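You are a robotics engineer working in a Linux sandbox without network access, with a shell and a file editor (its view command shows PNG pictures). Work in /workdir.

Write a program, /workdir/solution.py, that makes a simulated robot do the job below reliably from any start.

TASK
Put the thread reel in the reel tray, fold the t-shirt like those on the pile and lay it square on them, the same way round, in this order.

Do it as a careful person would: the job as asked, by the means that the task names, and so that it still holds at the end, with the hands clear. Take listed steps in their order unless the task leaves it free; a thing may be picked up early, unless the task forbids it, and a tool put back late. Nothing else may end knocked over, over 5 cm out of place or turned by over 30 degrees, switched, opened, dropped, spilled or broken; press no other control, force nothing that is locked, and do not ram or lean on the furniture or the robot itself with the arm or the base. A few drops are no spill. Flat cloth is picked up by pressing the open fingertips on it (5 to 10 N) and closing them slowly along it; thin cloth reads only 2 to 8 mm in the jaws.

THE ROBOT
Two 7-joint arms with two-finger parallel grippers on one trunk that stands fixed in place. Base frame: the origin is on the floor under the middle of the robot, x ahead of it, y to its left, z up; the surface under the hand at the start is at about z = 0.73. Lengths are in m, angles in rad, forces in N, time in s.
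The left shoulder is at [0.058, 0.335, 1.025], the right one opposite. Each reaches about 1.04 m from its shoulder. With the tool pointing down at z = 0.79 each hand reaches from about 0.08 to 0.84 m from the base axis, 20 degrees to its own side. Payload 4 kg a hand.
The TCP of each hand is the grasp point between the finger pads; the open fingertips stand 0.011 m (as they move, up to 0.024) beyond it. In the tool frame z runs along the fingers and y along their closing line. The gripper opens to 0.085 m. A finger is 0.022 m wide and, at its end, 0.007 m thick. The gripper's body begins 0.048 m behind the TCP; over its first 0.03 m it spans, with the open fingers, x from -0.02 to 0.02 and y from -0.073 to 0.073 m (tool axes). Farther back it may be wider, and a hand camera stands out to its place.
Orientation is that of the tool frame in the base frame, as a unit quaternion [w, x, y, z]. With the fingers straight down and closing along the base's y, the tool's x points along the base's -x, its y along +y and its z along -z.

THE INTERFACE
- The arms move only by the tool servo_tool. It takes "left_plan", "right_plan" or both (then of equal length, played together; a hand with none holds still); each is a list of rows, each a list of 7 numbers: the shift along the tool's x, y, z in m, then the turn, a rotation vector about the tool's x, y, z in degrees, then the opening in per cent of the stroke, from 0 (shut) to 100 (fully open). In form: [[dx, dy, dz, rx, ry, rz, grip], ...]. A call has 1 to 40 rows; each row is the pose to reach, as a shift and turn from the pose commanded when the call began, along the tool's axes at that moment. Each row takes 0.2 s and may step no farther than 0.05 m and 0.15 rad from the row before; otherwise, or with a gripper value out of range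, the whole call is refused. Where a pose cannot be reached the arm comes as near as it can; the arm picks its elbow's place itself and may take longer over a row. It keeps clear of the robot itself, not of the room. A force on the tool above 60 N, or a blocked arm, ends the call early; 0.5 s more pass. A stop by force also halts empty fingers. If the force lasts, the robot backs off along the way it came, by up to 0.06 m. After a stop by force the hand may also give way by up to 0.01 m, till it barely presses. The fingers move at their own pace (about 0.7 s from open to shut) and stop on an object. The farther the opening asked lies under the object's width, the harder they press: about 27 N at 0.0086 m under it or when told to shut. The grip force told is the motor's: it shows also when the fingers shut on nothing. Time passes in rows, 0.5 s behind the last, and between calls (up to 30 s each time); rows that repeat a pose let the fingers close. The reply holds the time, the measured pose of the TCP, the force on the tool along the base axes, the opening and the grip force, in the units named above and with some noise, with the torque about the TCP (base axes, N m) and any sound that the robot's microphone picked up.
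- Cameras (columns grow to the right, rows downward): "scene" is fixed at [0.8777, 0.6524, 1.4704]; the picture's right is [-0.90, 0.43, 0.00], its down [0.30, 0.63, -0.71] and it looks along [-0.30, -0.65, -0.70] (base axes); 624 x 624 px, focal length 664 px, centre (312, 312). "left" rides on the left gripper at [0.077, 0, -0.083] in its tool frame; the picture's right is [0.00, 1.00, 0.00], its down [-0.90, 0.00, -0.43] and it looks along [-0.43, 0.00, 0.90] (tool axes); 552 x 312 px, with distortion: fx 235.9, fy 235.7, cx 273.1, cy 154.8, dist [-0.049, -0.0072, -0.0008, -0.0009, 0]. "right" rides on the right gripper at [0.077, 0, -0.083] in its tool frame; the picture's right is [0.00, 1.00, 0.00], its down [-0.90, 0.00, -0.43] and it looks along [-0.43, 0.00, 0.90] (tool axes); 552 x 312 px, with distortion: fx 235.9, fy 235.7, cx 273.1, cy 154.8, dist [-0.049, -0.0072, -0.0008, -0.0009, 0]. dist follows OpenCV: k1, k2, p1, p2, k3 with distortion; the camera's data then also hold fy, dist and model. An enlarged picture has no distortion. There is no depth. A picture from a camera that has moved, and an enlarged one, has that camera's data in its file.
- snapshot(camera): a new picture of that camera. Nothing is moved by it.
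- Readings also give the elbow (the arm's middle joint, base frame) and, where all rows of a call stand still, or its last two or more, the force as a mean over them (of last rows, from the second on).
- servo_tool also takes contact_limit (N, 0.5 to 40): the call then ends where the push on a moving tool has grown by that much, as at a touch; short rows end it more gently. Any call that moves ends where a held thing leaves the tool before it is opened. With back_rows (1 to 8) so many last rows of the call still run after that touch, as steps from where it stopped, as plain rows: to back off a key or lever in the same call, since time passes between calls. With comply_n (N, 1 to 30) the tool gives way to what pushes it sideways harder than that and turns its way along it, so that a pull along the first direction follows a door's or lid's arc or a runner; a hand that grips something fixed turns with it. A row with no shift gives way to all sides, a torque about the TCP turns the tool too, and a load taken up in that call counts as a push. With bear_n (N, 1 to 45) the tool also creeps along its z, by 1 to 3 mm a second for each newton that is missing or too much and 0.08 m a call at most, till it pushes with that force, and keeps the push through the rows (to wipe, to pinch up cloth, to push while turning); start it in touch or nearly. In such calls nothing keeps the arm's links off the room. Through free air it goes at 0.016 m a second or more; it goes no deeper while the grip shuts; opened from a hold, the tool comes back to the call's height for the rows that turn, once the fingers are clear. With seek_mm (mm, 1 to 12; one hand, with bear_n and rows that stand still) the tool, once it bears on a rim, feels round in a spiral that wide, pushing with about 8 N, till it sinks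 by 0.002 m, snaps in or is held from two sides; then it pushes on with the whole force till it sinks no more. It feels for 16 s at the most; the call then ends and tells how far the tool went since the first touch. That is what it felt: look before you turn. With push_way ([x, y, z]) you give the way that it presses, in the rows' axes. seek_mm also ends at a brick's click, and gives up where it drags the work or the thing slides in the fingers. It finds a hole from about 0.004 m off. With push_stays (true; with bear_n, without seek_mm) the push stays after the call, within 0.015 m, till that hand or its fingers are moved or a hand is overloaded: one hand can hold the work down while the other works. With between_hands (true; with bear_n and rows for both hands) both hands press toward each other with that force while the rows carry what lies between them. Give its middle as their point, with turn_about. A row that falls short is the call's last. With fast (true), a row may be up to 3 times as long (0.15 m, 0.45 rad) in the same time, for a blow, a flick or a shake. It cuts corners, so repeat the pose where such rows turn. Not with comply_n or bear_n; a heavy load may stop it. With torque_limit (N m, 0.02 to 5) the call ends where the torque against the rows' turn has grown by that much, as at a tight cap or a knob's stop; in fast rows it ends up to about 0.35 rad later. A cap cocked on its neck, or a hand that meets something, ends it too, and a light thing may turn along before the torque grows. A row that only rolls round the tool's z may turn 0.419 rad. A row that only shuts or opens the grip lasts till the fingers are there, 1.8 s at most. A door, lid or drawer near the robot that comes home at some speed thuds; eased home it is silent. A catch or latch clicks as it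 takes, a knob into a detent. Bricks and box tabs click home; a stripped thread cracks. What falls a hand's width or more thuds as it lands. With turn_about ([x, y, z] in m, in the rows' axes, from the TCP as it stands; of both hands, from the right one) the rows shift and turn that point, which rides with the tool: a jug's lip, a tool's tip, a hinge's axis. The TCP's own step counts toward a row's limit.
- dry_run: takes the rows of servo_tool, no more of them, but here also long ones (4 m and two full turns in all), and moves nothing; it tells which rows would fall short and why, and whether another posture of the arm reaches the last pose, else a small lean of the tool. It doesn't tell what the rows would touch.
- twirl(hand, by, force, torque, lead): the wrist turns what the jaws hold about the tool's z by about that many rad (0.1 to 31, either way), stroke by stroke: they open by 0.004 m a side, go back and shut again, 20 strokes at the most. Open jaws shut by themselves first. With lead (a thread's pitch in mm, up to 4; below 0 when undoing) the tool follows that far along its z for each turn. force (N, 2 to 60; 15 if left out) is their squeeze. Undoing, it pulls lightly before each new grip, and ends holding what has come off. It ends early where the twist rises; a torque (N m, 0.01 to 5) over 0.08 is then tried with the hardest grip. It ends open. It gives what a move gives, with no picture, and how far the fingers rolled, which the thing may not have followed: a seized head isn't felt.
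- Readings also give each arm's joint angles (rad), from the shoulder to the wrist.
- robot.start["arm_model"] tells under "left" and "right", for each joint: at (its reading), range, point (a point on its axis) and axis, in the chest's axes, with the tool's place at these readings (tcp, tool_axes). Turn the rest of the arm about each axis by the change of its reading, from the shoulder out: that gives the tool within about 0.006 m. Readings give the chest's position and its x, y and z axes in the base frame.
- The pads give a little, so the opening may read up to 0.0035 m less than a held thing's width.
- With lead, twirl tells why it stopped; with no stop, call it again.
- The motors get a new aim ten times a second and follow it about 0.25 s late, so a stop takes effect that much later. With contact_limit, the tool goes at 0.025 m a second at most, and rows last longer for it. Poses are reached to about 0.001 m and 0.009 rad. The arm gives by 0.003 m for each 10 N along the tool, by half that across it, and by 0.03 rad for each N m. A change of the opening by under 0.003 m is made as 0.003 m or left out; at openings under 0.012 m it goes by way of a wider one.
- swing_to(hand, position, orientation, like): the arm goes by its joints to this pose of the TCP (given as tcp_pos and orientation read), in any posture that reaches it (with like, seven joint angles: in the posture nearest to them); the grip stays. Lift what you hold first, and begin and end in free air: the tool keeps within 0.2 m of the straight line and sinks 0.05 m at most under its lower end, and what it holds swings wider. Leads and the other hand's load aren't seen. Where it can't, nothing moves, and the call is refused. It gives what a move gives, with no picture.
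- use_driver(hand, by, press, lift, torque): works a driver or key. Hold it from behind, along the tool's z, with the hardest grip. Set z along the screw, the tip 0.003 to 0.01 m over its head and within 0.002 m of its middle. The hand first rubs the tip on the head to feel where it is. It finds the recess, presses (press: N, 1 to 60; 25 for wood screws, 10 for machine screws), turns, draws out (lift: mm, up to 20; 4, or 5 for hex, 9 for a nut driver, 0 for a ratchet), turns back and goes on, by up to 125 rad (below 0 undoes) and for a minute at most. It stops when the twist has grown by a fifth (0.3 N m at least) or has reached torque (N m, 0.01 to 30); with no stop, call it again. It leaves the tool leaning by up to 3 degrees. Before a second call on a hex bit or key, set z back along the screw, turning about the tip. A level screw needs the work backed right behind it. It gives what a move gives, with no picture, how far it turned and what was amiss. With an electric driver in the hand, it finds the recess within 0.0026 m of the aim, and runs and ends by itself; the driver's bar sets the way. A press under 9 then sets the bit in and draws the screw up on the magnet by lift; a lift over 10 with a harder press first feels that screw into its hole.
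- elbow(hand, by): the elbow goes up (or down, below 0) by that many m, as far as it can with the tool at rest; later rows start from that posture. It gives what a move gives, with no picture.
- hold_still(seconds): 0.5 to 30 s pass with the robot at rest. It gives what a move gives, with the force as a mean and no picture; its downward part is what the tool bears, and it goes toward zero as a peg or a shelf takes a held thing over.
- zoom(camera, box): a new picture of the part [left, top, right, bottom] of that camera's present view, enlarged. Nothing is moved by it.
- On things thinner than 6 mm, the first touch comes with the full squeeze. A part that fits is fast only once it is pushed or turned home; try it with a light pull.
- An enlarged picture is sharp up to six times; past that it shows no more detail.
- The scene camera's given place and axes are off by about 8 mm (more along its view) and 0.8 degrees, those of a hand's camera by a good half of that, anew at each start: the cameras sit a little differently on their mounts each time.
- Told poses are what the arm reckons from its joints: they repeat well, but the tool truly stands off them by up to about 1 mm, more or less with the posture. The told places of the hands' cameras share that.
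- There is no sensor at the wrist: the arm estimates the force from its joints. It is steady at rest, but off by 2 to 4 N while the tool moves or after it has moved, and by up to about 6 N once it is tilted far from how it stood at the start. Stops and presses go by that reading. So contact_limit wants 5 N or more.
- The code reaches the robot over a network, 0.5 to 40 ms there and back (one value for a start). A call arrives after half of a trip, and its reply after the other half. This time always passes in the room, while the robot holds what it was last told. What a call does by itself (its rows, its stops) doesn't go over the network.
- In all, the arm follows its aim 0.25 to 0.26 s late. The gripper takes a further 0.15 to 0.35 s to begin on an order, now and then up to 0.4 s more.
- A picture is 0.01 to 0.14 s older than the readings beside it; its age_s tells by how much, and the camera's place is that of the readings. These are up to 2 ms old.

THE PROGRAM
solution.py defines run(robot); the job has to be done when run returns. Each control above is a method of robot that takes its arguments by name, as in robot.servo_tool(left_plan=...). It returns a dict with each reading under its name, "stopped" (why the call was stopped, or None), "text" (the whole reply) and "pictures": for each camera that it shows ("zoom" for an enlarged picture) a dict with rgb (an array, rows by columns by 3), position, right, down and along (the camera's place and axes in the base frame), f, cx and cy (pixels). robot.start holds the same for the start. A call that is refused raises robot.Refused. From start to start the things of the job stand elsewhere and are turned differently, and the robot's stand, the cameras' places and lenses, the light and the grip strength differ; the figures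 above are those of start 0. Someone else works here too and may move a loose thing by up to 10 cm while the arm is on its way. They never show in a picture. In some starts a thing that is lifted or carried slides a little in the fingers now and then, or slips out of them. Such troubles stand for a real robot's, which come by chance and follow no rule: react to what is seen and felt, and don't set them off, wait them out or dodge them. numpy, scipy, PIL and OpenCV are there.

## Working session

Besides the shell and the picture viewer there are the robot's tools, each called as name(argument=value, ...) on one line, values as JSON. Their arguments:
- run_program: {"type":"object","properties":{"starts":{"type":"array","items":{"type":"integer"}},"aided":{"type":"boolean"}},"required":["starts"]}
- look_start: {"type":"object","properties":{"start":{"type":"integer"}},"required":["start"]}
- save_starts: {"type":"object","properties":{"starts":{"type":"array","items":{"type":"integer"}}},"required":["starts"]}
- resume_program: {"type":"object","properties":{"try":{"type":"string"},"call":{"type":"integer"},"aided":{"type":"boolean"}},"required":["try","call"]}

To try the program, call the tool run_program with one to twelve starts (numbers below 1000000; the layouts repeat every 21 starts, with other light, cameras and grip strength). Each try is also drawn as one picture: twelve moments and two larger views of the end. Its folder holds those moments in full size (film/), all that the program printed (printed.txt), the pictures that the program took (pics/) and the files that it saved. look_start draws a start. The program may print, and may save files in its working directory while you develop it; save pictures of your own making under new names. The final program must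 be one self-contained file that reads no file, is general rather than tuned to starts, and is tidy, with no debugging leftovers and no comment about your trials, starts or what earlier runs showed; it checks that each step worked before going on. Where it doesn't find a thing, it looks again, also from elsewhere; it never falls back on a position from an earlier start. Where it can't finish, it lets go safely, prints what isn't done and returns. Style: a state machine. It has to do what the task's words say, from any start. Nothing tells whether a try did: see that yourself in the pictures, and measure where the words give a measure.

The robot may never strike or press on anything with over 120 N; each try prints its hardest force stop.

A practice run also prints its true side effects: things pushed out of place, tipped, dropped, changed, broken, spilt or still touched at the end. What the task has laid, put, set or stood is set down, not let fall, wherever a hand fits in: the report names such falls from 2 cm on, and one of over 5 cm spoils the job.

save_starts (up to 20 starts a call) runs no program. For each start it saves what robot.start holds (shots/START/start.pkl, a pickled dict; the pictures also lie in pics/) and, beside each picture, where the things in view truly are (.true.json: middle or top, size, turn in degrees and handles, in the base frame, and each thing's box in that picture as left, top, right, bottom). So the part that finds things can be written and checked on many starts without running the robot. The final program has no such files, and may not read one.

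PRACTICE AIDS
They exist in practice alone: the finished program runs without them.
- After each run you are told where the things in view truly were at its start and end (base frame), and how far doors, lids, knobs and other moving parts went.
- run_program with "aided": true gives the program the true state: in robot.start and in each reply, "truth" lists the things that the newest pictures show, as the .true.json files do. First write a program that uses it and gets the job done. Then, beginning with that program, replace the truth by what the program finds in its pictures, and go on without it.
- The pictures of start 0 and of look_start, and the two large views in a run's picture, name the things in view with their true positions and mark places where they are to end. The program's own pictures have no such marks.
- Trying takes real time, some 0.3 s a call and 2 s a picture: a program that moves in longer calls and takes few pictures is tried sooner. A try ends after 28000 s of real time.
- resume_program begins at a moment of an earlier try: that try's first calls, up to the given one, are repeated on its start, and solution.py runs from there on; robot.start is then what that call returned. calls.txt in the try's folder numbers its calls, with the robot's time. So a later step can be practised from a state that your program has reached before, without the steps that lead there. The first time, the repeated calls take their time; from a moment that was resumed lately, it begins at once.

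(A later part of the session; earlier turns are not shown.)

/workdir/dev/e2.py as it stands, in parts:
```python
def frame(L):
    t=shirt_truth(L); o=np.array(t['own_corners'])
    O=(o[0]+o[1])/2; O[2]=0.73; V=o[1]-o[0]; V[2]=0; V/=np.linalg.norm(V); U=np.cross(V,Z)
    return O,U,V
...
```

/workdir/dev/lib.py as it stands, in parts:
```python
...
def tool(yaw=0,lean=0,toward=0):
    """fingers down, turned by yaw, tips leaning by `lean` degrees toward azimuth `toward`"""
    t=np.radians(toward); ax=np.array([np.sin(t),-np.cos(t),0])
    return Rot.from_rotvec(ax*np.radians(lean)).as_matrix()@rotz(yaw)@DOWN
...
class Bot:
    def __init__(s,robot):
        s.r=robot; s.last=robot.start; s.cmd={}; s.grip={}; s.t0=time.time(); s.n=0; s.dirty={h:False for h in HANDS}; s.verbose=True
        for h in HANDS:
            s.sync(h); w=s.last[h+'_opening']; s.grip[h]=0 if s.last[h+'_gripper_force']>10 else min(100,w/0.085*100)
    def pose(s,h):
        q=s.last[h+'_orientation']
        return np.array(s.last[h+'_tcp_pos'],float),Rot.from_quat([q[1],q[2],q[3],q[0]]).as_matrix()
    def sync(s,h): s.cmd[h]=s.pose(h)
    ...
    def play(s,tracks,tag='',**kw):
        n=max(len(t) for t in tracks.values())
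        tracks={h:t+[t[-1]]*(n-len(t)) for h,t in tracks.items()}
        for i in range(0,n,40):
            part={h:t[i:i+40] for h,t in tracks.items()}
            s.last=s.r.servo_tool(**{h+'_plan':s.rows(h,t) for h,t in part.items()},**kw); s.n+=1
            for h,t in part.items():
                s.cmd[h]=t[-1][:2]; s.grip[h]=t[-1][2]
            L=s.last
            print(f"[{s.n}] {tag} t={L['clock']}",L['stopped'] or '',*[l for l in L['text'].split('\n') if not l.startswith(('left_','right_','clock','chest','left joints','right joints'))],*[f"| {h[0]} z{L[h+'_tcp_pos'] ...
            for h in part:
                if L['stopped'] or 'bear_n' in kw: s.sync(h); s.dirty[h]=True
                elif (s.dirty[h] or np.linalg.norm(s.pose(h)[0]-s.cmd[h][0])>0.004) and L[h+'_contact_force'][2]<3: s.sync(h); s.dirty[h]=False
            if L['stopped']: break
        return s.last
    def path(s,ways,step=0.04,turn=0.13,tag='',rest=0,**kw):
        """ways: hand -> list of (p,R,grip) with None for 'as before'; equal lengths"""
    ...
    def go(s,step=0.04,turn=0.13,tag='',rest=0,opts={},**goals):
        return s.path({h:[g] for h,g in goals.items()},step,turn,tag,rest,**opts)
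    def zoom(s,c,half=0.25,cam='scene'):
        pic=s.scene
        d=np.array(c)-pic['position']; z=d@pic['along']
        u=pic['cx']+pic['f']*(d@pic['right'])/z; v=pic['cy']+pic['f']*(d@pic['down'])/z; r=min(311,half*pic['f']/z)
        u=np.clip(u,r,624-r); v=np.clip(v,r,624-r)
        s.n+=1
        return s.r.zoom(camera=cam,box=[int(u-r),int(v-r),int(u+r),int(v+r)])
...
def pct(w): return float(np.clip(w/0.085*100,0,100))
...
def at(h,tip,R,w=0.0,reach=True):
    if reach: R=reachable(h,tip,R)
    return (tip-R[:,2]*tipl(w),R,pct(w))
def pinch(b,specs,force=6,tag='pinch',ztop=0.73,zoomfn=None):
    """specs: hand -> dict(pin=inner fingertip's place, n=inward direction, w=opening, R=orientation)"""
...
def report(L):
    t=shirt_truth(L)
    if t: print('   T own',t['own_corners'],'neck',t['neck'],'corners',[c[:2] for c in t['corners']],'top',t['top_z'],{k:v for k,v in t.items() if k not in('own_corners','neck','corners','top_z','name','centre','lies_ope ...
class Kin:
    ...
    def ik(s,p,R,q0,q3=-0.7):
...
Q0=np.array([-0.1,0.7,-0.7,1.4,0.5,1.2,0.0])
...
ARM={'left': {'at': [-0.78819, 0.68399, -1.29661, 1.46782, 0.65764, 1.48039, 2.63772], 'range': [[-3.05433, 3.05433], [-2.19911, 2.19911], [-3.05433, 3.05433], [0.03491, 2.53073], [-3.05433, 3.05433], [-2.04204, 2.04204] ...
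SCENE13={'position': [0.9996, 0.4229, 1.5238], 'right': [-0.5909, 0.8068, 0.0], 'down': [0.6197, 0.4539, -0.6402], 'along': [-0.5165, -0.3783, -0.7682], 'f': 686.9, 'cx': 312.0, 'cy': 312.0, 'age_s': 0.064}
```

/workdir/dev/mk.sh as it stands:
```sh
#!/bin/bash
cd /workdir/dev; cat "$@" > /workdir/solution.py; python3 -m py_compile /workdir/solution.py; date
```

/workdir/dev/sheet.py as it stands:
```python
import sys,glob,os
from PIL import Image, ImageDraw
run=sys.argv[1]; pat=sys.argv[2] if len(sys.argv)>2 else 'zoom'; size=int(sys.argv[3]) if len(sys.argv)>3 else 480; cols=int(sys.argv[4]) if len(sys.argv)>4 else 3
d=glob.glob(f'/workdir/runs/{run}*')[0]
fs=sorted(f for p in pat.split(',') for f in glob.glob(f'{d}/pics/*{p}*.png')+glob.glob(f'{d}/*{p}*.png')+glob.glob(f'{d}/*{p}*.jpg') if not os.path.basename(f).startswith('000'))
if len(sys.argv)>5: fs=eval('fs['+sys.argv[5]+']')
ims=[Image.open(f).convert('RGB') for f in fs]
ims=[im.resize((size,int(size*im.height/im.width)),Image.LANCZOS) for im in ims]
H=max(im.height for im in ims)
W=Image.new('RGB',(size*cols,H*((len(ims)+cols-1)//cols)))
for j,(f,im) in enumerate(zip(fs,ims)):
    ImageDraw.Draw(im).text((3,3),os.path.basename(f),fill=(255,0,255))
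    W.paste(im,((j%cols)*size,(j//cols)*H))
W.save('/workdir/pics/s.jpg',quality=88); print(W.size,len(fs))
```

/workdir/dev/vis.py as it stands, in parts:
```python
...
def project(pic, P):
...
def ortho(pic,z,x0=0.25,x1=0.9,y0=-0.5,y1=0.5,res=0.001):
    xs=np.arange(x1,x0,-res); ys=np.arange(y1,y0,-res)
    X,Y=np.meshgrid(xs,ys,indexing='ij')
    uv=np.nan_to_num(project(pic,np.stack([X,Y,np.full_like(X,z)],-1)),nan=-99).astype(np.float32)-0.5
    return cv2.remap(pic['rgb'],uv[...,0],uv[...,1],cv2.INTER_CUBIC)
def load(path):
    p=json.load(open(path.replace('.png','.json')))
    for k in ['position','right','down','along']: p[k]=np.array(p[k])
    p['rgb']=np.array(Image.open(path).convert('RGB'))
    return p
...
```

View /workdir/pics/s.jpg

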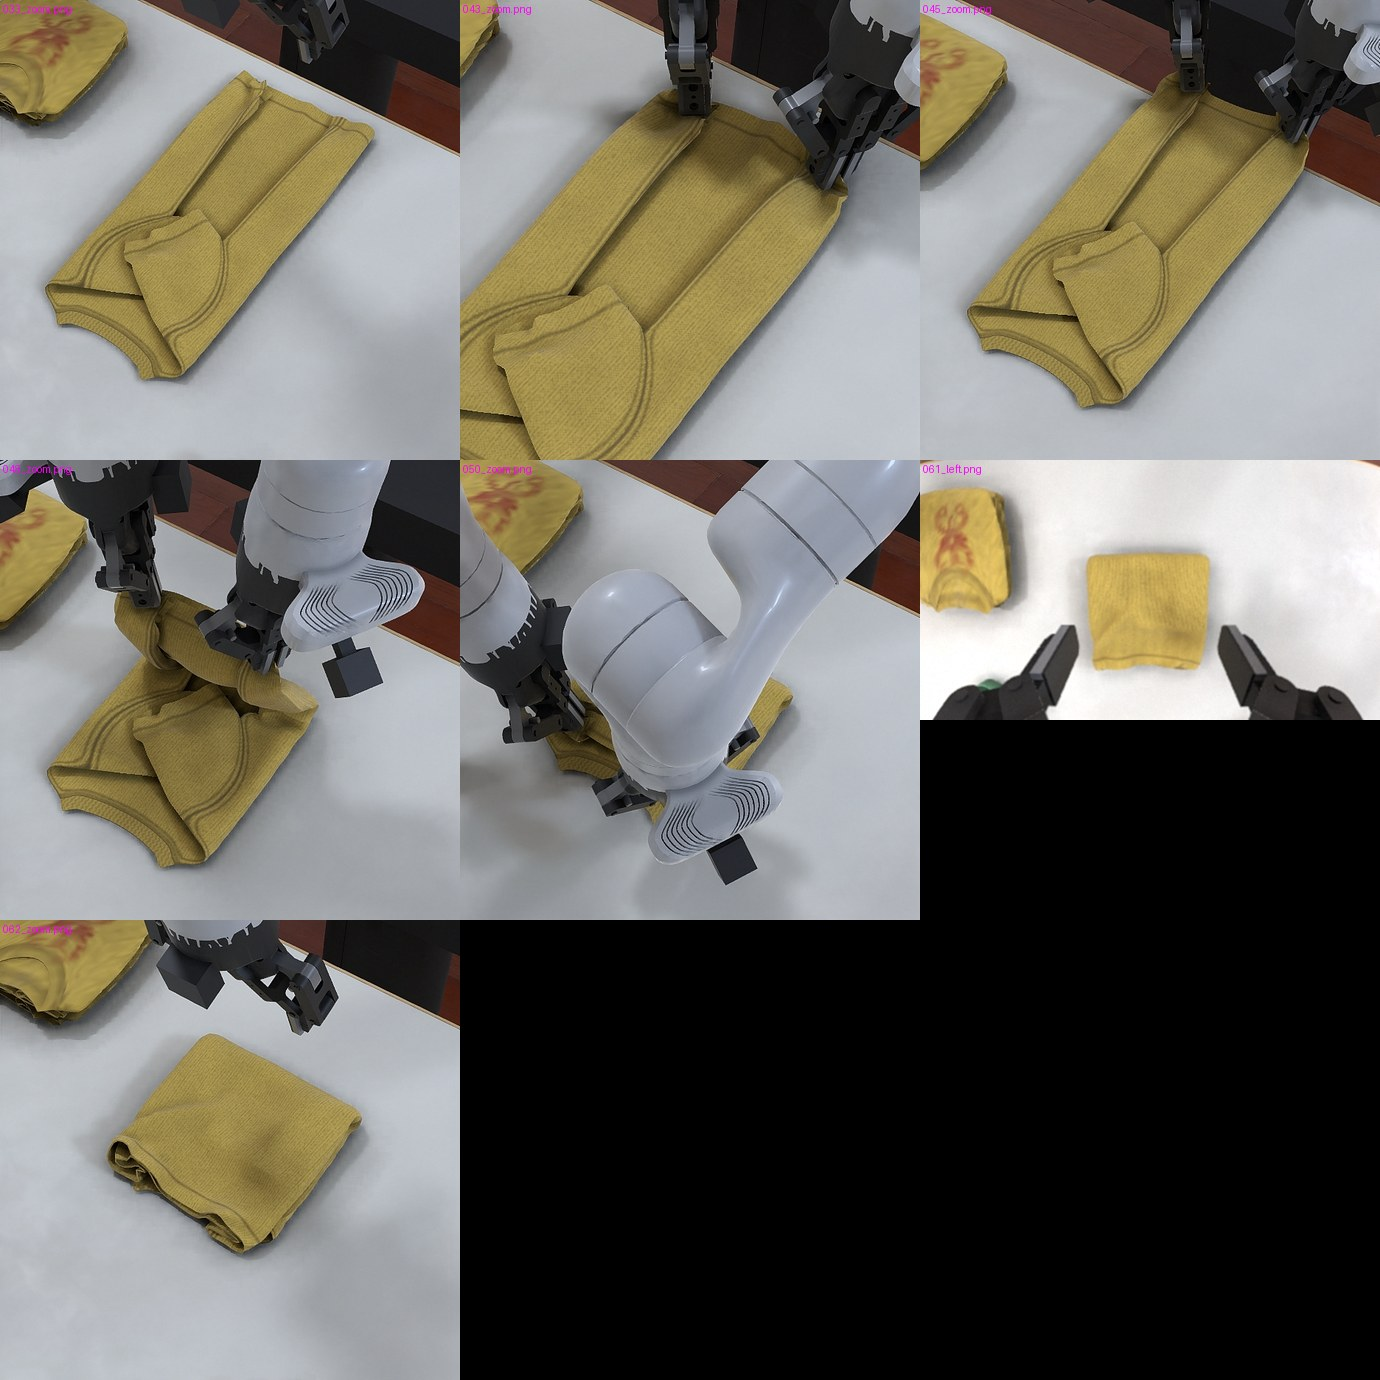

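```bash
cd /workdir/dev && tail -3 ../runs/004*/calls.txt; python3 - <<'E'
exec(open('/workdir/dev/lib.py').read())
kr=Kin(ARM['right'],np.array([0,0,1.0248]))
for q3 in [-0.3,-0.7,-1.2]:
  for (x,y,z,yaw,l) in [(0.46,0.115,0.75,-90,35),(0.46,0.115,0.75,-90,50),(0.5,0.115,0.98,-90,0),(0.53,-0.15,0.98,-270,0),(0.45,-0.15,0.92,-270,30),(0.36,-0.15,0.8,-270,45),(0.36,-0.15,0.8,-270,65),(0.42,-0.35,0.8,-270,65)]:
    p,R,_=at('right',np.array([x,y,z]),tool(yaw,l,0))
    a=kr.ik(p,R,Q0,q3); print(q3,x,y,z,yaw,l,np.round(a[0],1),round(a[1],3))
E
cat > e4.py <<'E'
def park(b,h):
    b.go(**{h:(np.array([0.45,0.42 if h=='left' else -0.42,0.98]),None,None)},tag='park')
def run(robot):
    b=Bot(robot); b.scene={k:np.array(v) for k,v in SCENE13.items()}
    U=np.array([1.,0,0]); V=np.array([0,1.,0]); h='right'
    E=np.array([0.456,0.1145,0.73]); w=0.055; lean=32; d=0.036
    b.path({'left':[(np.array([0.5,0.42,0.98]),tool(0),None)]*2,'right':[(np.array([0.42,-0.2,0.95]),tool(-60),pct(w)),at(h,E+Z*0.12,tool(-90,lean,0),w)]},tag='over')
    pinch(b,{h:dict(pin=E+U*d,n=U,w=w,R=tool(-90,lean,0),t=0.008)},force=5,zoomfn=lambda:(b.zoom(E,0.12),robot.snapshot(camera='right')))
    report(b.zoom(E,0.12)); robot.snapshot(camera='right')
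    G=E+U*d; L=0.135
    b.path({h:[at(h,G+U*L*(1-np.cos(t))*0.6+Z*(0.006+(L+0.03)*np.sin(t)),tool(-90,lean*(1-t/(np.pi/2)),0)) for t in np.radians([10,30,50,70,90])]+[at(h,G+U*L*0.6+Z*0.24,tool(-90))]},step=0.02,tag='lift')
    report(b.zoom(G+U*0.07+Z*0.15,0.17))
    C=np.array([0.448,-0.153,0.77]); far=C+U*0.089; nearp=C-U*0.089
    b.path({h:[at(h,(G+U*L*0.6)*(1-u)+far*u+Z*(0.24-0.04*u),tool(-90-180*u)) for u in np.linspace(0,1,7)[1:]]},step=0.02,turn=0.12,tag='turn',rest=3)
    report(b.zoom(far+Z*0.08,0.17))
    b.path({h:[at(h,far-U*(0.178-d)*np.sin(t)+Z*(0.02+(L-0.02)*np.cos(t)),tool(-270,60*t/(np.pi/2),0)) for t in np.radians([0,15,30,45])]},step=0.015,tag='lay')
    report(b.zoom(C+Z*0.04,0.17))
    b.path({h:[at(h,far-U*(0.178-d)*np.sin(t)+Z*(0.02+(L-0.02)*np.cos(t)),tool(-270,60*t/(np.pi/2),0)) for t in np.radians([60,75,90])]},step=0.015,tag='lay')
    report(b.zoom(C+Z*0.02,0.17))
    b.go(**{h:(b.cmd[h][0]+Z*0.008,None,pct(0.03))},tag='open',rest=3)
    p,R=b.cmd[h]
    b.path({h:[(p-U*0.05+Z*0.004,None,None),(p-U*0.06+Z*0.15,None,None)]},step=0.015,tag='out')
    report(b.zoom(C+Z*0.02,0.15))
    b.go(**{h:at(h,C+Z*0.18+V*0.02,tool(-270,15,-90),0.085)},tag='look')
    robot.snapshot(camera='right')
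E
./mk.sh lib.py e4.py
```

```text
44 125.7 s servo_tool
45 125.7 s snapshot
46 125.7 s zoom
-0.3 0.46 0.115 0.75 -90 35 [ 0.9  0.9 -0.3  1.7  1.4  0.8 -0.7] 0.0
-0.3 0.46 0.115 0.75 -90 50 [ 1.1  1.  -0.3  1.8  1.7  1.  -1.1] 0.0
-0.3 0.5 0.115 0.98 -90 0 [ 0.7  0.9 -0.3  0.7  0.2  1.6  0.7] 0.0
-0.3 0.53 -0.15 0.98 -270 0 [ 0.2  0.5 -0.3  1.3  0.2  1.3 -2.1] 0.0
-0.3 0.45 -0.15 0.92 -270 30 [ 0.4  0.2 -0.3  2.2  0.9  0.5 -3. ] 0.0
-0.3 0.36 -0.15 0.8 -270 45 [ 1.   0.8 -0.3  2.7 -1.1 -1.1 -1.8] 0.0
-0.3 0.36 -0.15 0.8 -270 65 [ 1.3  1.3 -0.3  2.7 -1.4 -1.5 -2.3] 0.0
-0.3 0.42 -0.35 0.8 -270 65 [-0.4  2.5 -0.3  3.1  2.2 -2.6  1.2] 0.002
-0.7 0.46 0.115 0.75 -90 35 [ 0.7  1.  -0.7  1.7  1.6  1.1 -0.7] 0.0
-0.7 0.46 0.115 0.75 -90 50 [ 0.8  1.2 -0.7  1.8  1.8  1.4 -1. ] 0.0
-0.7 0.5 0.115 0.98 -90 0 [ 0.6  0.9 -0.7  0.7  0.5  1.6  0.6] 0.0
-0.7 0.53 -0.15 0.98 -270 0 [-0.   0.6 -0.7  1.3  0.4  1.4 -2.2] 0.0
-0.7 0.45 -0.15 0.92 -270 30 [ 0.1  0.2 -0.7  2.2  1.   0.6 -3.1] 0.0
-0.7 0.36 -0.15 0.8 -270 45 [ 0.8  0.9 -0.7  2.7 -1.3 -1.4 -1.7] 0.0
-0.7 0.36 -0.15 0.8 -270 65 [ 1.   1.4 -0.7  2.7 -1.5 -2.  -2.2] 0.0
-0.7 0.42 -0.35 0.8 -270 65 [-0.4  2.6 -0.7  3.1  1.8 -2.5  1.2] 0.002
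-1.2 0.46 0.115 0.75 -90 35 [ 0.5  1.3 -1.2  1.7  1.9  1.5 -0.6] 0.0
-1.2 0.46 0.115 0.75 -90 50 [ 0.6  1.5 -1.2  1.7  2.1  1.8 -0.8] 0.0
-1.2 0.5 0.115 0.98 -90 0 [ 0.5  1.  -1.2  0.7  1.   1.8  0.4] 0.0
-1.2 0.53 -0.15 0.98 -270 0 [-0.2  0.8 -1.2  1.3  0.7  1.5 -2.5] 0.0
-1.2 0.45 -0.15 0.92 -270 30 [-0.3  0.4 -1.2  2.2  1.2  0.8  3. ] 0.0
-1.2 0.36 -0.15 0.8 -270 45 [ 0.5  1.2 -1.2  2.7  1.7  1.9  1.5] 0.0
-1.2 0.36 -0.15 0.8 -270 65 [ 0.8  1.9 -1.2  2.7 -1.8 -2.7 -2.4] 0.0
-1.2 0.42 -0.35 0.8 -270 65 [-0.4  2.6 -1.2  3.1  1.4 -2.5  1.2] 0.003
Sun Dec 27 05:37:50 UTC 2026
```

resume_program(try="004_start13", call=46, aided=true)

```text
start 13: the program ran to its end; ended at 160 s after 21 calls; force stops 0; side effects: none; picture: runs/005_start13/film.png
truly, at the start (base frame, m): thread reel middle [0.72, 0.295, 0.751], turned -6.0 degrees; reel tray top [0.706, -0.118, 0.734], turned -115.0 degrees; yellow t-shirt middle [0.516, 0.14, 0.732], its own corners (two of the hem, then the upper outer ends) [[0.333, 0.005, 0.732], [0.334, 0.274, 0.735], [0.604, 0.349, 0.733], [0.603, -0.069, 0.733]], the middle of its top edge [0.676, 0.14, 0.732], 100% lying open; folded yellow t-shirt middle [0.448, -0.153, 0.76], turned -90.0 degrees; folded yellow t-shirt middle [0.445, -0.163, 0.74], turned -93.0 degrees; reel tray middle [0.706, -0.118, 0.741], turned -115.0 degrees
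truly, at the end (base frame, m): thread reel middle [0.72, 0.295, 0.751], turned -6.0 degrees; reel tray top [0.706, -0.118, 0.734], turned -115.0 degrees; yellow t-shirt middle [0.424, -0.153, 0.784], its own corners (two of the hem, then the upper outer ends) [[0.507, -0.119, 0.776], [0.498, -0.205, 0.775], [0.435, -0.119, 0.792], [0.435, -0.196, 0.782]], the middle of its top edge [0.516, -0.165, 0.772], 28% lying open; folded yellow t-shirt middle [0.448, -0.153, 0.76], turned -90.0 degrees; folded yellow t-shirt middle [0.445, -0.163, 0.74], turned -93.0 degrees; reel tray middle [0.706, -0.118, 0.741], turned -115.0 degrees
[1] over t=129.0  | l z0.9789 e1/0 Fz0.5 o84.7 g0 q7 3.0 | r z0.8658 e1/0 Fz0.9 o55.7 g0 q7 0.1
[2] pinch near t=130.5  | r z0.7716 e1/0 Fz1.0 o55.7 g0 q7 -0.1
[3] pinch bear t=132.0  | r z0.7651 e8/0 Fz1.8 o55.7 g0 q7 -0.1
[5] pinch close t=134.8  | r z0.7596 e3/0 Fz5.6 o6.7 g35 q7 -0.1
   T own [[0.609, 0.074, 0.747], [0.62, 0.154, 0.734], [0.538, 0.082, 0.74], [0.534, 0.159, 0.74]] neck [0.611, 0.127, 0.732] corners [[0.614, 0.05], [0.603, 0.198], [0.456, 0.187], [0.46, 0.047]] top 0.77 {}
[7] lift t=138.5  | r z0.9907 e4/1 Fz-0.8 o6.4 g34 q7 0.8
   T own [[0.597, 0.072, 0.836], [0.616, 0.153, 0.833], [0.585, 0.085, 0.912], [0.584, 0.157, 0.914]] neck [0.564, 0.127, 0.83] corners [[0.616, 0.049], [0.623, 0.182], [0.525, 0.166], [0.55, 0.043]] top 0.993 {}
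[9] turn t=145.6  | r z0.9938 e1/0 Fz0.1 o6.4 g32 q7 -1.7
   T own [[0.513, -0.125, 0.836], [0.506, -0.191, 0.828], [0.535, -0.125, 0.914], [0.529, -0.193, 0.911]] neck [0.565, -0.16, 0.834] corners [[0.585, -0.207], [0.539, -0.08], [0.485, -0.11], [0.495, -0.217]] top 0.996 {}
[11] lay t=149.1  | r z0.8916 e1/0 Fz0.6 o6.1 g32 q7 -2.3
   T own [[0.508, -0.119, 0.772], [0.5, -0.2, 0.773], [0.467, -0.123, 0.825], [0.455, -0.194, 0.815]] neck [0.528, -0.164, 0.772] corners [[0.531, -0.102], [0.418, -0.084], [0.441, -0.231], [0.52, -0.219]] top 0.898 {}
[13] lay t=150.2  right hand out of reach, approached as far as the arm can: row 3 (row 3: joint 4 at its end (1 is at the shoulder); short by 0.008 m and 0.035 rad) | r z0.8708 e75/22 Fz2.8 o6.1 g31 q7 -2.4
   T own [[0.508, -0.119, 0.772], [0.499, -0.201, 0.774], [0.458, -0.124, 0.814], [0.446, -0.194, 0.799]] neck [0.528, -0.164, 0.772] corners [[0.532, -0.102], [0.406, -0.081], [0.418, -0.226], [0.52, -0.219]] top 0.879 {}
[15] open t=151.6  | r z0.8786 e0/0 Fz1.3 o29.9 g0 q7 -2.4
[16] out t=157.0  right hand out of reach, approached as far as the arm can: row 3 (row 3: joint 4 at its end (1 is at the shoulder); short by 0.009 m and 0.0 rad) | r z0.8811 e151/0 Fz1.0 o29.9 g0 q7 -1.0
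   T own [[0.507, -0.119, 0.776], [0.498, -0.205, 0.775], [0.435, -0.119, 0.792], [0.435, -0.196, 0.782]] neck [0.516, -0.165, 0.772] corners [[0.528, -0.107], [0.367, -0.065], [0.341, -0.221], [0.504, -0.231]] top 0.804 {}
[18] look t=159.6  | r z0.9611 e1/1 Fz-0.6 o85.3 g0 q7 0.5
```

```bash
cd /workdir/runs; cat 005*/printed.txt | cut -c1-250 | head -12; cd ../dev; python3 sheet.py 005 zoom,right 400 4 1:
```

```text
[1] over t=129.0  | l z0.9789 e1/0 Fz0.5 o84.7 g0 q7 3.0 | r z0.8658 e1/0 Fz0.9 o55.7 g0 q7 0.1
[2] pinch near t=130.5  | r z0.7716 e1/0 Fz1.0 o55.7 g0 q7 -0.1
[3] pinch bear t=132.0  | r z0.7651 e8/0 Fz1.8 o55.7 g0 q7 -0.1
[5] pinch close t=134.8  | r z0.7596 e3/0 Fz5.6 o6.7 g35 q7 -0.1
   T own [[0.609, 0.074, 0.747], [0.62, 0.154, 0.734], [0.538, 0.082, 0.74], [0.534, 0.159, 0.74]] neck [0.611, 0.127, 0.732] corners [[0.614, 0.05], [0.603, 0.198], [0.456, 0.187], [0.46, 0.047]] top 0.77 {}
[7] lift t=138.5  | r z0.9907 e4/1 Fz-0.8 o6.4 g34 q7 0.8
   T own [[0.597, 0.072, 0.836], [0.616, 0.153, 0.833], [0.585, 0.085, 0.912], [0.584, 0.157, 0.914]] neck [0.564, 0.127, 0.83] corners [[0.616, 0.049], [0.623, 0.182], [0.525, 0.166], [0.55, 0.043]] top 0.993 {}
[9] turn t=145.6  | r z0.9938 e1/0 Fz0.1 o6.4 g32 q7 -1.7
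   T own [[0.513, -0.125, 0.836], [0.506, -0.191, 0.828], [0.535, -0.125, 0.914], [0.529, -0.193, 0.911]] neck [0.565, -0.16, 0.834] corners [[0.585, -0.207], [0.539, -0.08], [0.485, -0.11], [0.495, -0.217]] top 0.996 {}
[11] lay t=149.1  | r z0.8916 e1/0 Fz0.6 o6.1 g32 q7 -2.3
   T own [[0.508, -0.119, 0.772], [0.5, -0.2, 0.773], [0.467, -0.123, 0.825], [0.455, -0.194, 0.815]] neck [0.528, -0.164, 0.772] corners [[0.531, -0.102], [0.418, -0.084], [0.441, -0.231], [0.52, -0.219]] top 0.898 {}
[13] lay t=150.2  right hand out of reach, approached as far as the arm can: row 3 (row 3: joint 4 at its end (1 is at the shoulder); short by 0.008 m and 0.035 rad) | r z0.8708 e75/22 Fz2.8 o6.1 g31 q7 -2.4
(1600, 1200) 10
```

View /workdir/pics/s.jpg

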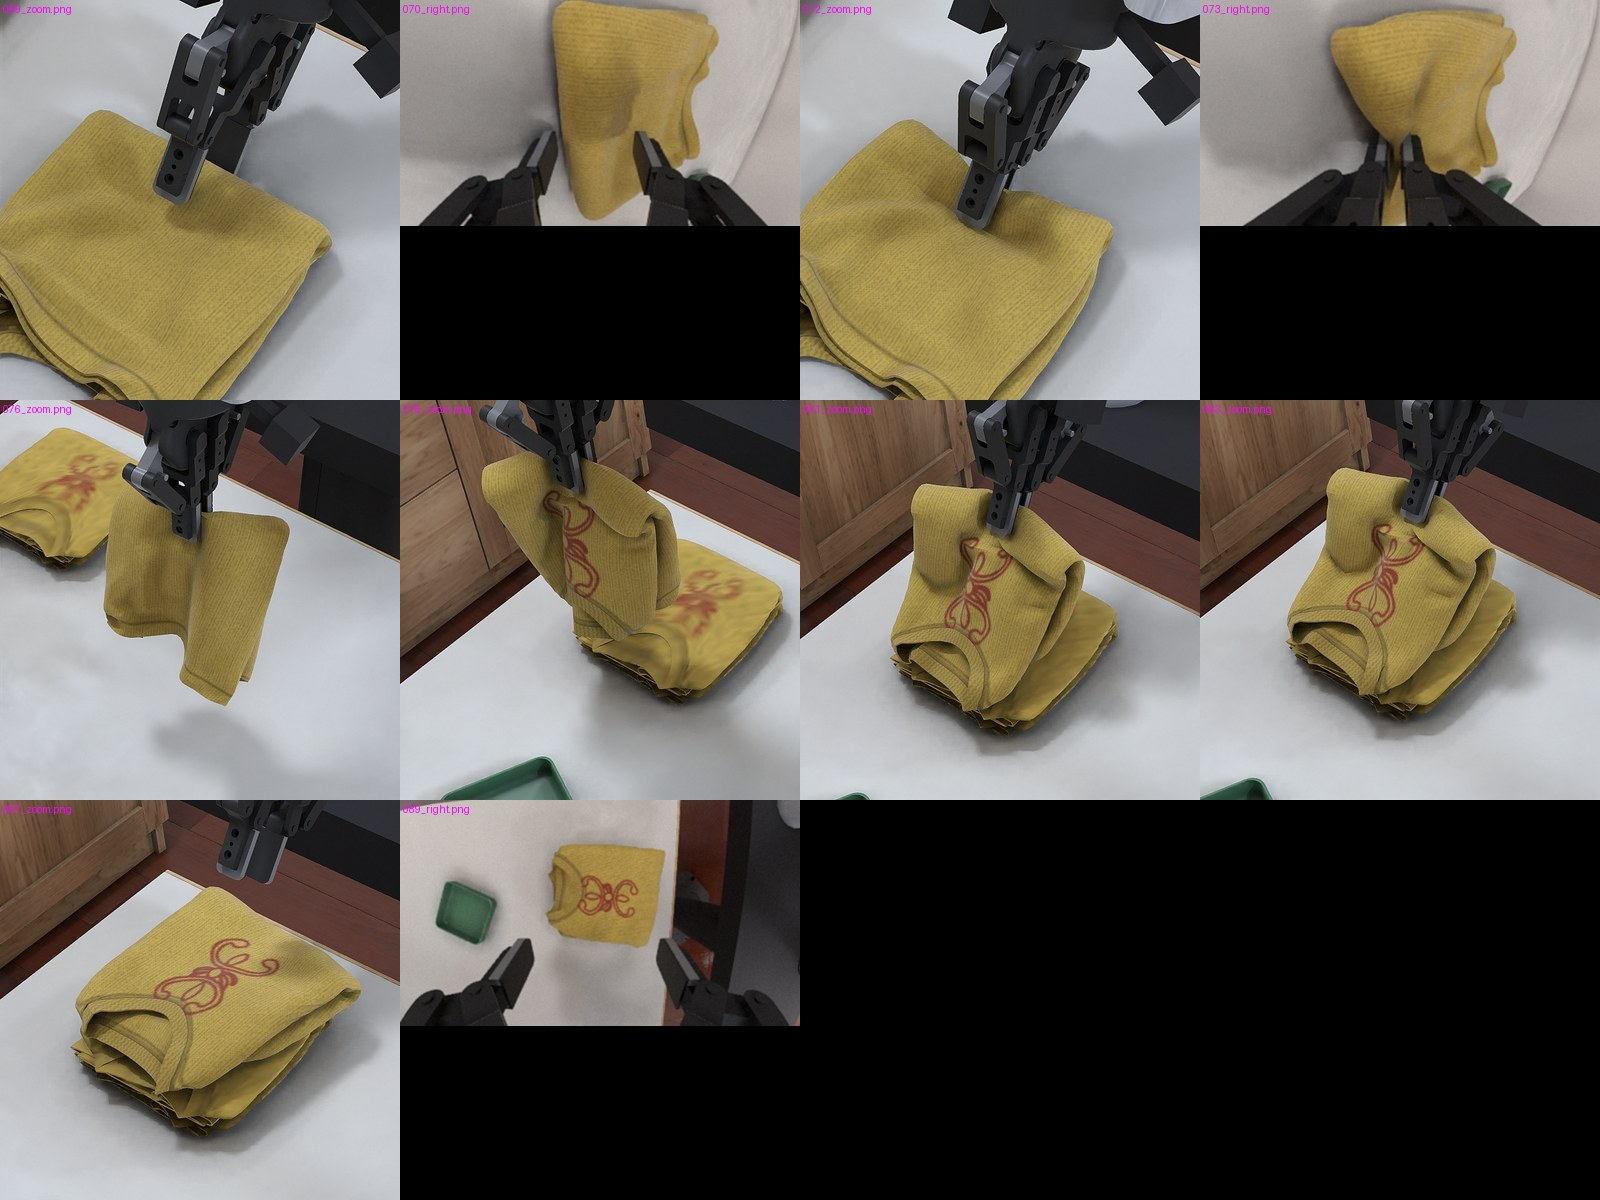

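```bash
cd /workdir/dev && python3 - <<'E'
from vis import *
def rect(im,c,yaw,x1,y1,res,col):
    a=np.radians(yaw+90); U=np.array([np.cos(a),np.sin(a)]); V=np.array([-U[1],U[0]])
    P=[np.array(c)+U*0.089*i+V*0.0815*j for i,j in [(1,1),(1,-1),(-1,-1),(-1,1)]]
    cv2.polylines(im,[np.array([[(y1-p[1])/res,(x1-p[0])/res] for p in P]).astype(np.int32)],True,col,1)
res=0.0005; out=[]
for f,z in [('005_start13/pics/089_right.png',0.785),('003_start13/pics/015_left.png',0.76)]:
    im=ortho(load('/workdir/runs/'+f),z,0.31,0.59,-0.29,-0.01,res)
    rect(im,(0.448,-0.153),-90,0.59,-0.01,res,(255,0,0)); rect(im,(0.445,-0.163),-93,0.59,-0.01,res,(0,0,255)); out.append(im)
Image.fromarray(np.hstack(out)).save('/workdir/pics/o.jpg',quality=90)
E
```

```text
(no output)
```

View /workdir/pics/o.jpg

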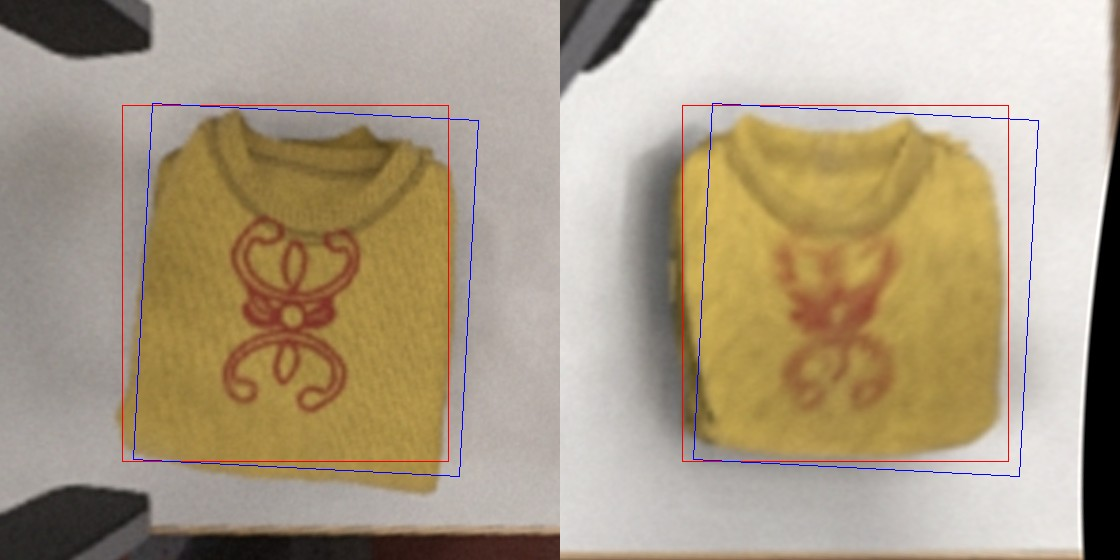

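```bash
cd /workdir/dev && cat > col.py <<'E'
from vis import *
for i in range(20):
    s=pickle.load(open(f'/workdir/shots/{i}/start.pkl','rb'))
    for c in ['left','right']:
        pic=s['pictures'][c]; T=json.load(open(f'/workdir/shots/{i}/pics/000_{c}.true.json'))['things']
        rgb=cv2.GaussianBlur(pic['rgb'].astype(np.float32),(0,0),0.7)
        X,Y=np.meshgrid(np.arange(0.45,0.9,0.01),np.arange(-0.35,0.55,0.01))
        def samp(P):
            uv=project(pic,np.array(P).reshape(-1,3)); ok=np.isfinite(uv).all(1)&(uv[:,0]>1)&(uv[:,0]<550)&(uv[:,1]>1)&(uv[:,1]<310)
            uv=uv[ok].astype(int); return rgb[uv[:,1],uv[:,0]]
        S=samp(np.stack([X,Y,X*0+0.73],-1)); m=S.min(1); Wt=np.median(S[m>=np.percentile(m,60)],0)
        f=lambda S: np.stack([np.log((S[:,0]+3)/(S[:,1]+3)),np.log((S[:,1]+3)/(S[:,2]+3))],1)-[np.log(Wt[0]/Wt[1]),np.log(Wt[1]/Wt[2])]
        out=f'{i} {c[0]} W{Wt.astype(int)}'
        tb=f(S[(m>0.5*Wt.min())]); out+=f' tab b {np.percentile(tb[:,1],[2,90]).round(2)}'
        for t in T:
            if 'centre' not in t: continue
            p=np.array(t['centre'])
            if t['name']=='yellow t-shirt': k='sh'; Q=samp([p+[dx,dy,0] for dx in(-.05,0,.05) for dy in (-.05,0,.05)])
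            elif t['name']=='reel tray': k='tr'; Q=samp([p+[dx,dy,0] for dx in(-.02,0,.02) for dy in (-.02,0,.02)])
            elif t['name']=='thread reel':
                Q=samp([p+[0,0,0.021]]); 
                if len(Q): out+=f' top{f(Q)[0].round(2)}{Q[0,1]/Wt[1]:.1f}'
                d=pic['position']-p; d[2]=0; k='red'; Q=samp([p+d/np.linalg.norm(d)*0.014-[0,0,0.002]])
            else: continue
            if len(Q): out+=f' {k}{np.median(f(Q),0).round(2)}{np.median(Q[:,1])/Wt[1]:.1f}'
        if (i+(c=='left'))%2: print(out)
E
python3 col.py
```

```text
0 l W[234 219 209] tab b [-0.04  0.  ] top[0.17 0.27]0.8 red[ 1.34 -0.1 ]0.1 sh[0.13 0.59]0.6 tr[-0.4   0.18]0.4
1 r W[187 183 185] tab b [-0.02  0.01] top[0.13 0.17]0.9 red[ 1.4  -0.22]0.1 sh[0.15 0.64]0.7 tr[-0.41  0.19]0.6
2 l W[182 183 175] tab b [-0.02  0.01] top[0.12 0.18]0.8 red[0.22 0.02]0.5
3 r W[219 212 203] tab b [-0.01  0.02] sh[0.15 0.61]0.7 tr[-0.39  0.23]0.6
4 l W[221 194 180] tab b [-0.01  0.01] top[0.13 0.19]0.9 red[ 1.25 -0.04]0.1 sh[0.15 0.64]0.7 tr[-0.39  0.23]0.5
5 r W[197 198 196] tab b [-0.03  0.01] sh[0.17 0.62]0.6 tr[-0.38  0.18]0.5
6 l W[206 206 207] tab b [-0.05  0.01] top[0.14 0.2 ]0.9 red[ 1.34 -0.22]0.1 sh[0.14 0.61]0.7 tr[-0.43  0.16]0.4
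7 r W[169 174 181] tab b [-0.02  0.03] top[-0.    0.02]1.2 red[0.76 0.16]0.2 sh[0.12 0.59]0.8
8 l W[253 236 215] tab b [-0.04  0.01] top[0.21 0.3 ]0.8 red[1.26 0.25]0.1 sh[0.2  0.66]0.6 tr[-0.39  0.19]0.4
9 r W[211 192 176] tab b [-0.01  0.01] top[0.09 0.13]0.9 red[ 1.29 -0.06]0.1 sh[0.15 0.64]0.7 tr[-0.38  0.23]0.5
10 l W[212 215 218] tab b [-0.    0.03] top[0.16 0.21]0.8 red[1.28 0.08]0.1 sh[0.16 0.64]0.7 tr[-0.37  0.23]0.5
11 r W[192 185 175] tab b [-0.05  0.05] sh[0.15 0.63]0.7 tr[-0.42  0.17]0.4
12 l W[246 245 244] tab b [-0.01  0.01] top[0.14 0.23]0.9 red[0.78 0.24]0.2 sh[0.15 0.6 ]0.7 tr[-0.39  0.21]0.5
13 r W[183 177 173] tab b [-0.02  0.01] top[0.19 0.31]0.8 red[ 1.45 -0.23]0.1 sh[0.14 0.64]0.7 tr[-0.4   0.23]0.6
14 l W[231 222 213] tab b [-0.01  0.01] top[0.17 0.26]0.7 red[0.98 0.31]0.1 sh[0.15 0.63]0.6 tr[-0.43  0.23]0.3
15 r W[216 205 191] tab b [-0.01  0.01] top[0.11 0.14]0.9 red[ 1.31 -0.15]0.1 sh[0.15 0.62]0.7 tr[-0.38  0.22]0.5
16 l W[226 206 183] tab b [-0.06  0.03] top[0.06 0.25]1.1 red[1.06 0.32]0.1 sh[0.14 0.62]0.7
17 r W[221 220 219] tab b [-0.01  0.01] sh[0.14 0.6 ]0.8 tr[-0.39  0.22]0.5
18 l W[188 177 166] tab b [-0.01  0.02] top[0.18 0.3 ]0.7 red[0.08 0.08]0.5 sh[0.16 0.66]0.6 tr[-0.39  0.23]0.4
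19 r W[177 170 166] tab b [-0.01  0.01] top[0.15 0.24]0.8 red[ 1.24 -0.16]0.1 sh[0.14 0.62]0.8 tr[-0.39  0.21]0.6
```

```bash
cd /workdir/dev && cat > p1_motion.py <<'E'
"""Put the thread reel in its tray, fold the t-shirt and lay it square on the pile.

The shirt lies face down. Both hands fold its sides in and its hem up to the collar; one hand
then lifts the packet by the fold, turns it round and lays it on the pile, collar on top.
Lengths are in m and angles in degrees, in the base frame.
"""
from collections import Counter
from dataclasses import dataclass, replace

import cv2
import numpy as np
from scipy.optimize import least_squares
from scipy.spatial.transform import Rotation

HANDS = ("left", "right")
SIDE = {"left": 1, "right": -1}
OTHER = {"left": "right", "right": "left"}
SHOULDER = {hand: np.array([0.058, 0.335 * SIDE[hand], 1.025]) for hand in HANDS}
FINGERS_DOWN = np.diag([-1.0, 1.0, -1.0])
UP = np.array([0.0, 0.0, 1.0])
TABLE = 0.73
STROKE = 0.085
TCP_TO_TIP = 0.024
WRIST_TO_TIP = 0.334
WRIST_RANGE = (0.27, 0.705)       # distances from the shoulder that keep the elbow off its stops
CAMERA_FROM_TIP = np.array([0.077, 0.0, -0.083 - TCP_TO_TIP])
CAMERA_TILT = 25.4


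class Mishap(Exception):
    """A step did not go as planned."""


# ---------------------------------------------------------------- geometry

def direction(angle):
    """The level unit vector at this angle from the base's x."""
    return np.array([np.cos(np.radians(angle)), np.sin(np.radians(angle)), 0.0])


def bearing(vector):
    return np.degrees(np.arctan2(vector[1], vector[0]))


def wrapped(angle):
    return (angle + 180.0) % 360.0 - 180.0


def point(xy, z):
    return np.array([xy[0], xy[1], z])


@dataclass(frozen=True)
class Frame:
    """Axes on the table: u runs along the heading, v to the left of it."""
    x: float
    y: float
    heading: float

    def at(self, u, v, height=0.0):
        origin = np.array([self.x, self.y, TABLE + height])
        return origin + u * direction(self.heading) + v * direction(self.heading + 90)

    def local(self, points):
        axes = np.array([direction(self.heading)[:2], direction(self.heading + 90)[:2]])
        return (np.asarray(points)[..., :2] - [self.x, self.y]) @ axes.T

    def moved(self, u, v=0.0):
        return Frame(*self.at(u, v)[:2], self.heading)


@dataclass(frozen=True, eq=False)
class Pose:
    """A hand: the point between its shut fingertips, and its opening.

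    The fingers point down, are turned by yaw and then lean by the level vector `lean`.
    """
    tip: np.ndarray
    yaw: float
    lean: np.ndarray
    opening: float

    def rotation(self):
        leaning = Rotation.from_rotvec(np.cross(self.lean, UP), degrees=True)
        return (leaning * Rotation.from_euler("z", self.yaw, degrees=True)).as_matrix() @ FINGERS_DOWN

    def shifted(self, shift):
        return replace(self, tip=self.tip + shift)

    def blended(self, other, share):
        return Pose(self.tip + (other.tip - self.tip) * share,
                    self.yaw + (other.yaw - self.yaw) * share,
                    self.lean + (other.lean - self.lean) * share,
                    self.opening + (other.opening - self.opening) * share)

    def within_reach(self, hand):
        """The same pose, leaning as much more or less as the arm's length asks for."""
        outward = direction(bearing(self.tip - SHOULDER[hand]))
        pose = self
        for _ in range(120):
            span = np.linalg.norm(pose.tip - pose.rotation()[:, 2] * WRIST_TO_TIP - SHOULDER[hand])
            excess = span - np.clip(span, *WRIST_RANGE)
            if abs(excess) < 3e-4 or np.linalg.norm(pose.lean) > 60:
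                break
            pose = replace(pose, lean=pose.lean + outward * np.clip(excess * 150, -5, 5))
        return pose


def looking_down(hand, camera, opening=STROKE, heading=0.0, tilt=0.0):
    """The pose that has the hand's camera at `camera`, looking down (back, by tilt), fingers behind."""
    pose = Pose(camera, heading + 180 * SIDE[hand], direction(heading) * (CAMERA_TILT - tilt), opening)
    return pose.shifted(-pose.rotation() @ CAMERA_FROM_TIP)


# ---------------------------------------------------------------- motion

class Arms:
    """Turns poses in the base frame into the rows of servo_tool, and checks that they were reached."""

    def __init__(self, robot):
        self.robot = robot
        self.reading = robot.start
        self.aim = {}                       # the pose last commanded, as (position, rotation)
        self.pose = {}
        self.unsure = set()                 # hands whose aim was last read while they were loaded
        for hand in HANDS:
            self._adopt_reading(hand, self.opening(hand))

    def opening(self, hand):
        return self.reading[hand + "_opening"]

    def push(self, hand):
        return self.reading[hand + "_contact_force"][2]

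    def measured(self, hand):
        w, x, y, z = self.reading[hand + "_orientation"]
        return np.array(self.reading[hand + "_tcp_pos"]), Rotation.from_quat([x, y, z, w]).as_matrix()

    def _adopt_reading(self, hand, opening):
        position, rotation = self.aim[hand] = self.measured(hand)
        fingers = rotation[:, 2]
        lean = direction(bearing(fingers)) * np.degrees(np.arccos(np.clip(-fingers[2], -1, 1)))
        upright = Rotation.from_rotvec(-np.cross(lean, UP), degrees=True).as_matrix() @ rotation
        mid_range = 135 * SIDE[hand]
        yaw = mid_range + wrapped(bearing(-upright[:, 0]) - mid_range)
        self.pose[hand] = Pose(position + fingers * TCP_TO_TIP, yaw, lean, opening)

    def move(self, ways, step=0.04, turn=7.0, rest=0, **options):
        """Takes each hand through its list of poses, in rows of at most `step` and `turn`."""
        rows = {hand: [] for hand in ways}
        now = {hand: self.pose[hand] for hand in ways}
        for index in range(max(map(len, ways.values()))):
            goal = {hand: way[min(index, len(way) - 1)] for hand, way in ways.items()}
            count = max(self._rows_needed(hand, now[hand], goal[hand], step, turn) for hand in ways)
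            for hand in ways:
                rows[hand] += [now[hand].blended(goal[hand], (i + 1) / count) for i in range(count)]
            now = goal
        self.play({hand: poses + poses[-1:] * rest for hand, poses in rows.items()}, **options)

    @staticmethod
    def _rows_needed(hand, start, goal, step, turn):
        samples = [start.blended(goal, share).within_reach(hand) for share in np.linspace(0, 1, 5)]
        rate = max(np.hypot(b.yaw - a.yaw, np.linalg.norm(b.lean - a.lean))
                   for a, b in zip(samples, samples[1:])) * 4
        return max(1, int(np.ceil(max(np.linalg.norm(goal.tip - start.tip) / step, rate / turn))))

    def play(self, rows, **options):
        """Plays one row for each pose. A touch ends it early only where contact_limit is given."""
        for first in range(0, max(map(len, rows.values())), 40):
            part = {hand: poses[first:first + 40] for hand, poses in rows.items()}
            plans = {hand + "_plan": self._plan(hand, poses) for hand, poses in part.items()}
            try:
                self.reading = self.robot.servo_tool(**plans, **options)
            except self.robot.Refused as refusal:
                for hand in part:
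                    self._adopt_reading(hand, self.pose[hand].opening)
                raise Mishap(f"a move was refused: {refusal}") from None
            stopped = self.reading["stopped"]
            loaded = bool(stopped) or "bear_n" in options
            misses = [self._settle(hand, poses[-1], loaded) for hand, poses in part.items()]
            if stopped and "contact_limit" in options:
                return
            if stopped:
                raise Mishap(f"a move was stopped: {stopped}")
            if not loaded and max(misses) > 0.012:
                raise Mishap("a hand did not get to its place")

    def _plan(self, hand, poses):
        origin, axes = self.aim[hand]
        plan = []
        for pose in poses:
            rotation = pose.within_reach(hand).rotation()
            position = pose.tip - rotation[:, 2] * TCP_TO_TIP
            turn = Rotation.from_matrix(axes.T @ rotation).as_rotvec(degrees=True)
            grip = np.clip(pose.opening / STROKE * 100, 0, 100)
            plan.append([float(value) for value in (*axes.T @ (position - origin), *turn, grip)])
            self.aim[hand] = position, rotation
        return plan

    def _settle(self, hand, goal, loaded):
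        """Books where the hand has ended and returns how far that is from its aim."""
        miss = np.linalg.norm(self.measured(hand)[0] - self.aim[hand][0])
        self.pose[hand] = goal
        if loaded or miss > 0.004 or hand in self.unsure:
            self._adopt_reading(hand, goal.opening)
            self.unsure.discard(hand)
        if loaded:
            self.unsure.add(hand)
        return miss

    def set_opening(self, hands, opening, rest=1):
        self.move({hand: [replace(self.pose[hand], opening=opening)] for hand in hands}, rest=rest)

    def rise(self, hands, height):
        """Straight up till the fingertips are at least this high."""
        low = {hand: [self.pose[hand].shifted(UP * (height - self.pose[hand].tip[2]))]
               for hand in hands if self.pose[hand].tip[2] < height - 0.005}
        if low:
            self.move(low)

E
cat > e5.py <<'E'
def run(robot):
    arms=Arms(robot)
    def snap():
        for h in HANDS: robot.snapshot(camera=h)
    cam={'left':np.array([0.56,0.22,1.13]),'right':np.array([0.56,-0.2,1.13])}
    arms.move({h:[Pose(np.array([0.55,0.06+0.24*SIDE[h],0.98]),75*SIDE[h],np.zeros(3),STROKE)] for h in HANDS}); snap()
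    arms.move({h:[looking_down(h,cam[h],tilt=8)] for h in HANDS}); snap()
    robot.zoom(camera='left',box=[138,0,414,312])
    print(arms.reading['text'])
    arms.move({'left':[looking_down('left',np.array([0.66,0.28,1.0]))],'right':[looking_down('right',np.array([0.47,-0.28,1.08]))]}); snap()
E
./mk.sh p1_motion.py e5.py
```

```text
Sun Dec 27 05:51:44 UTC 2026
```

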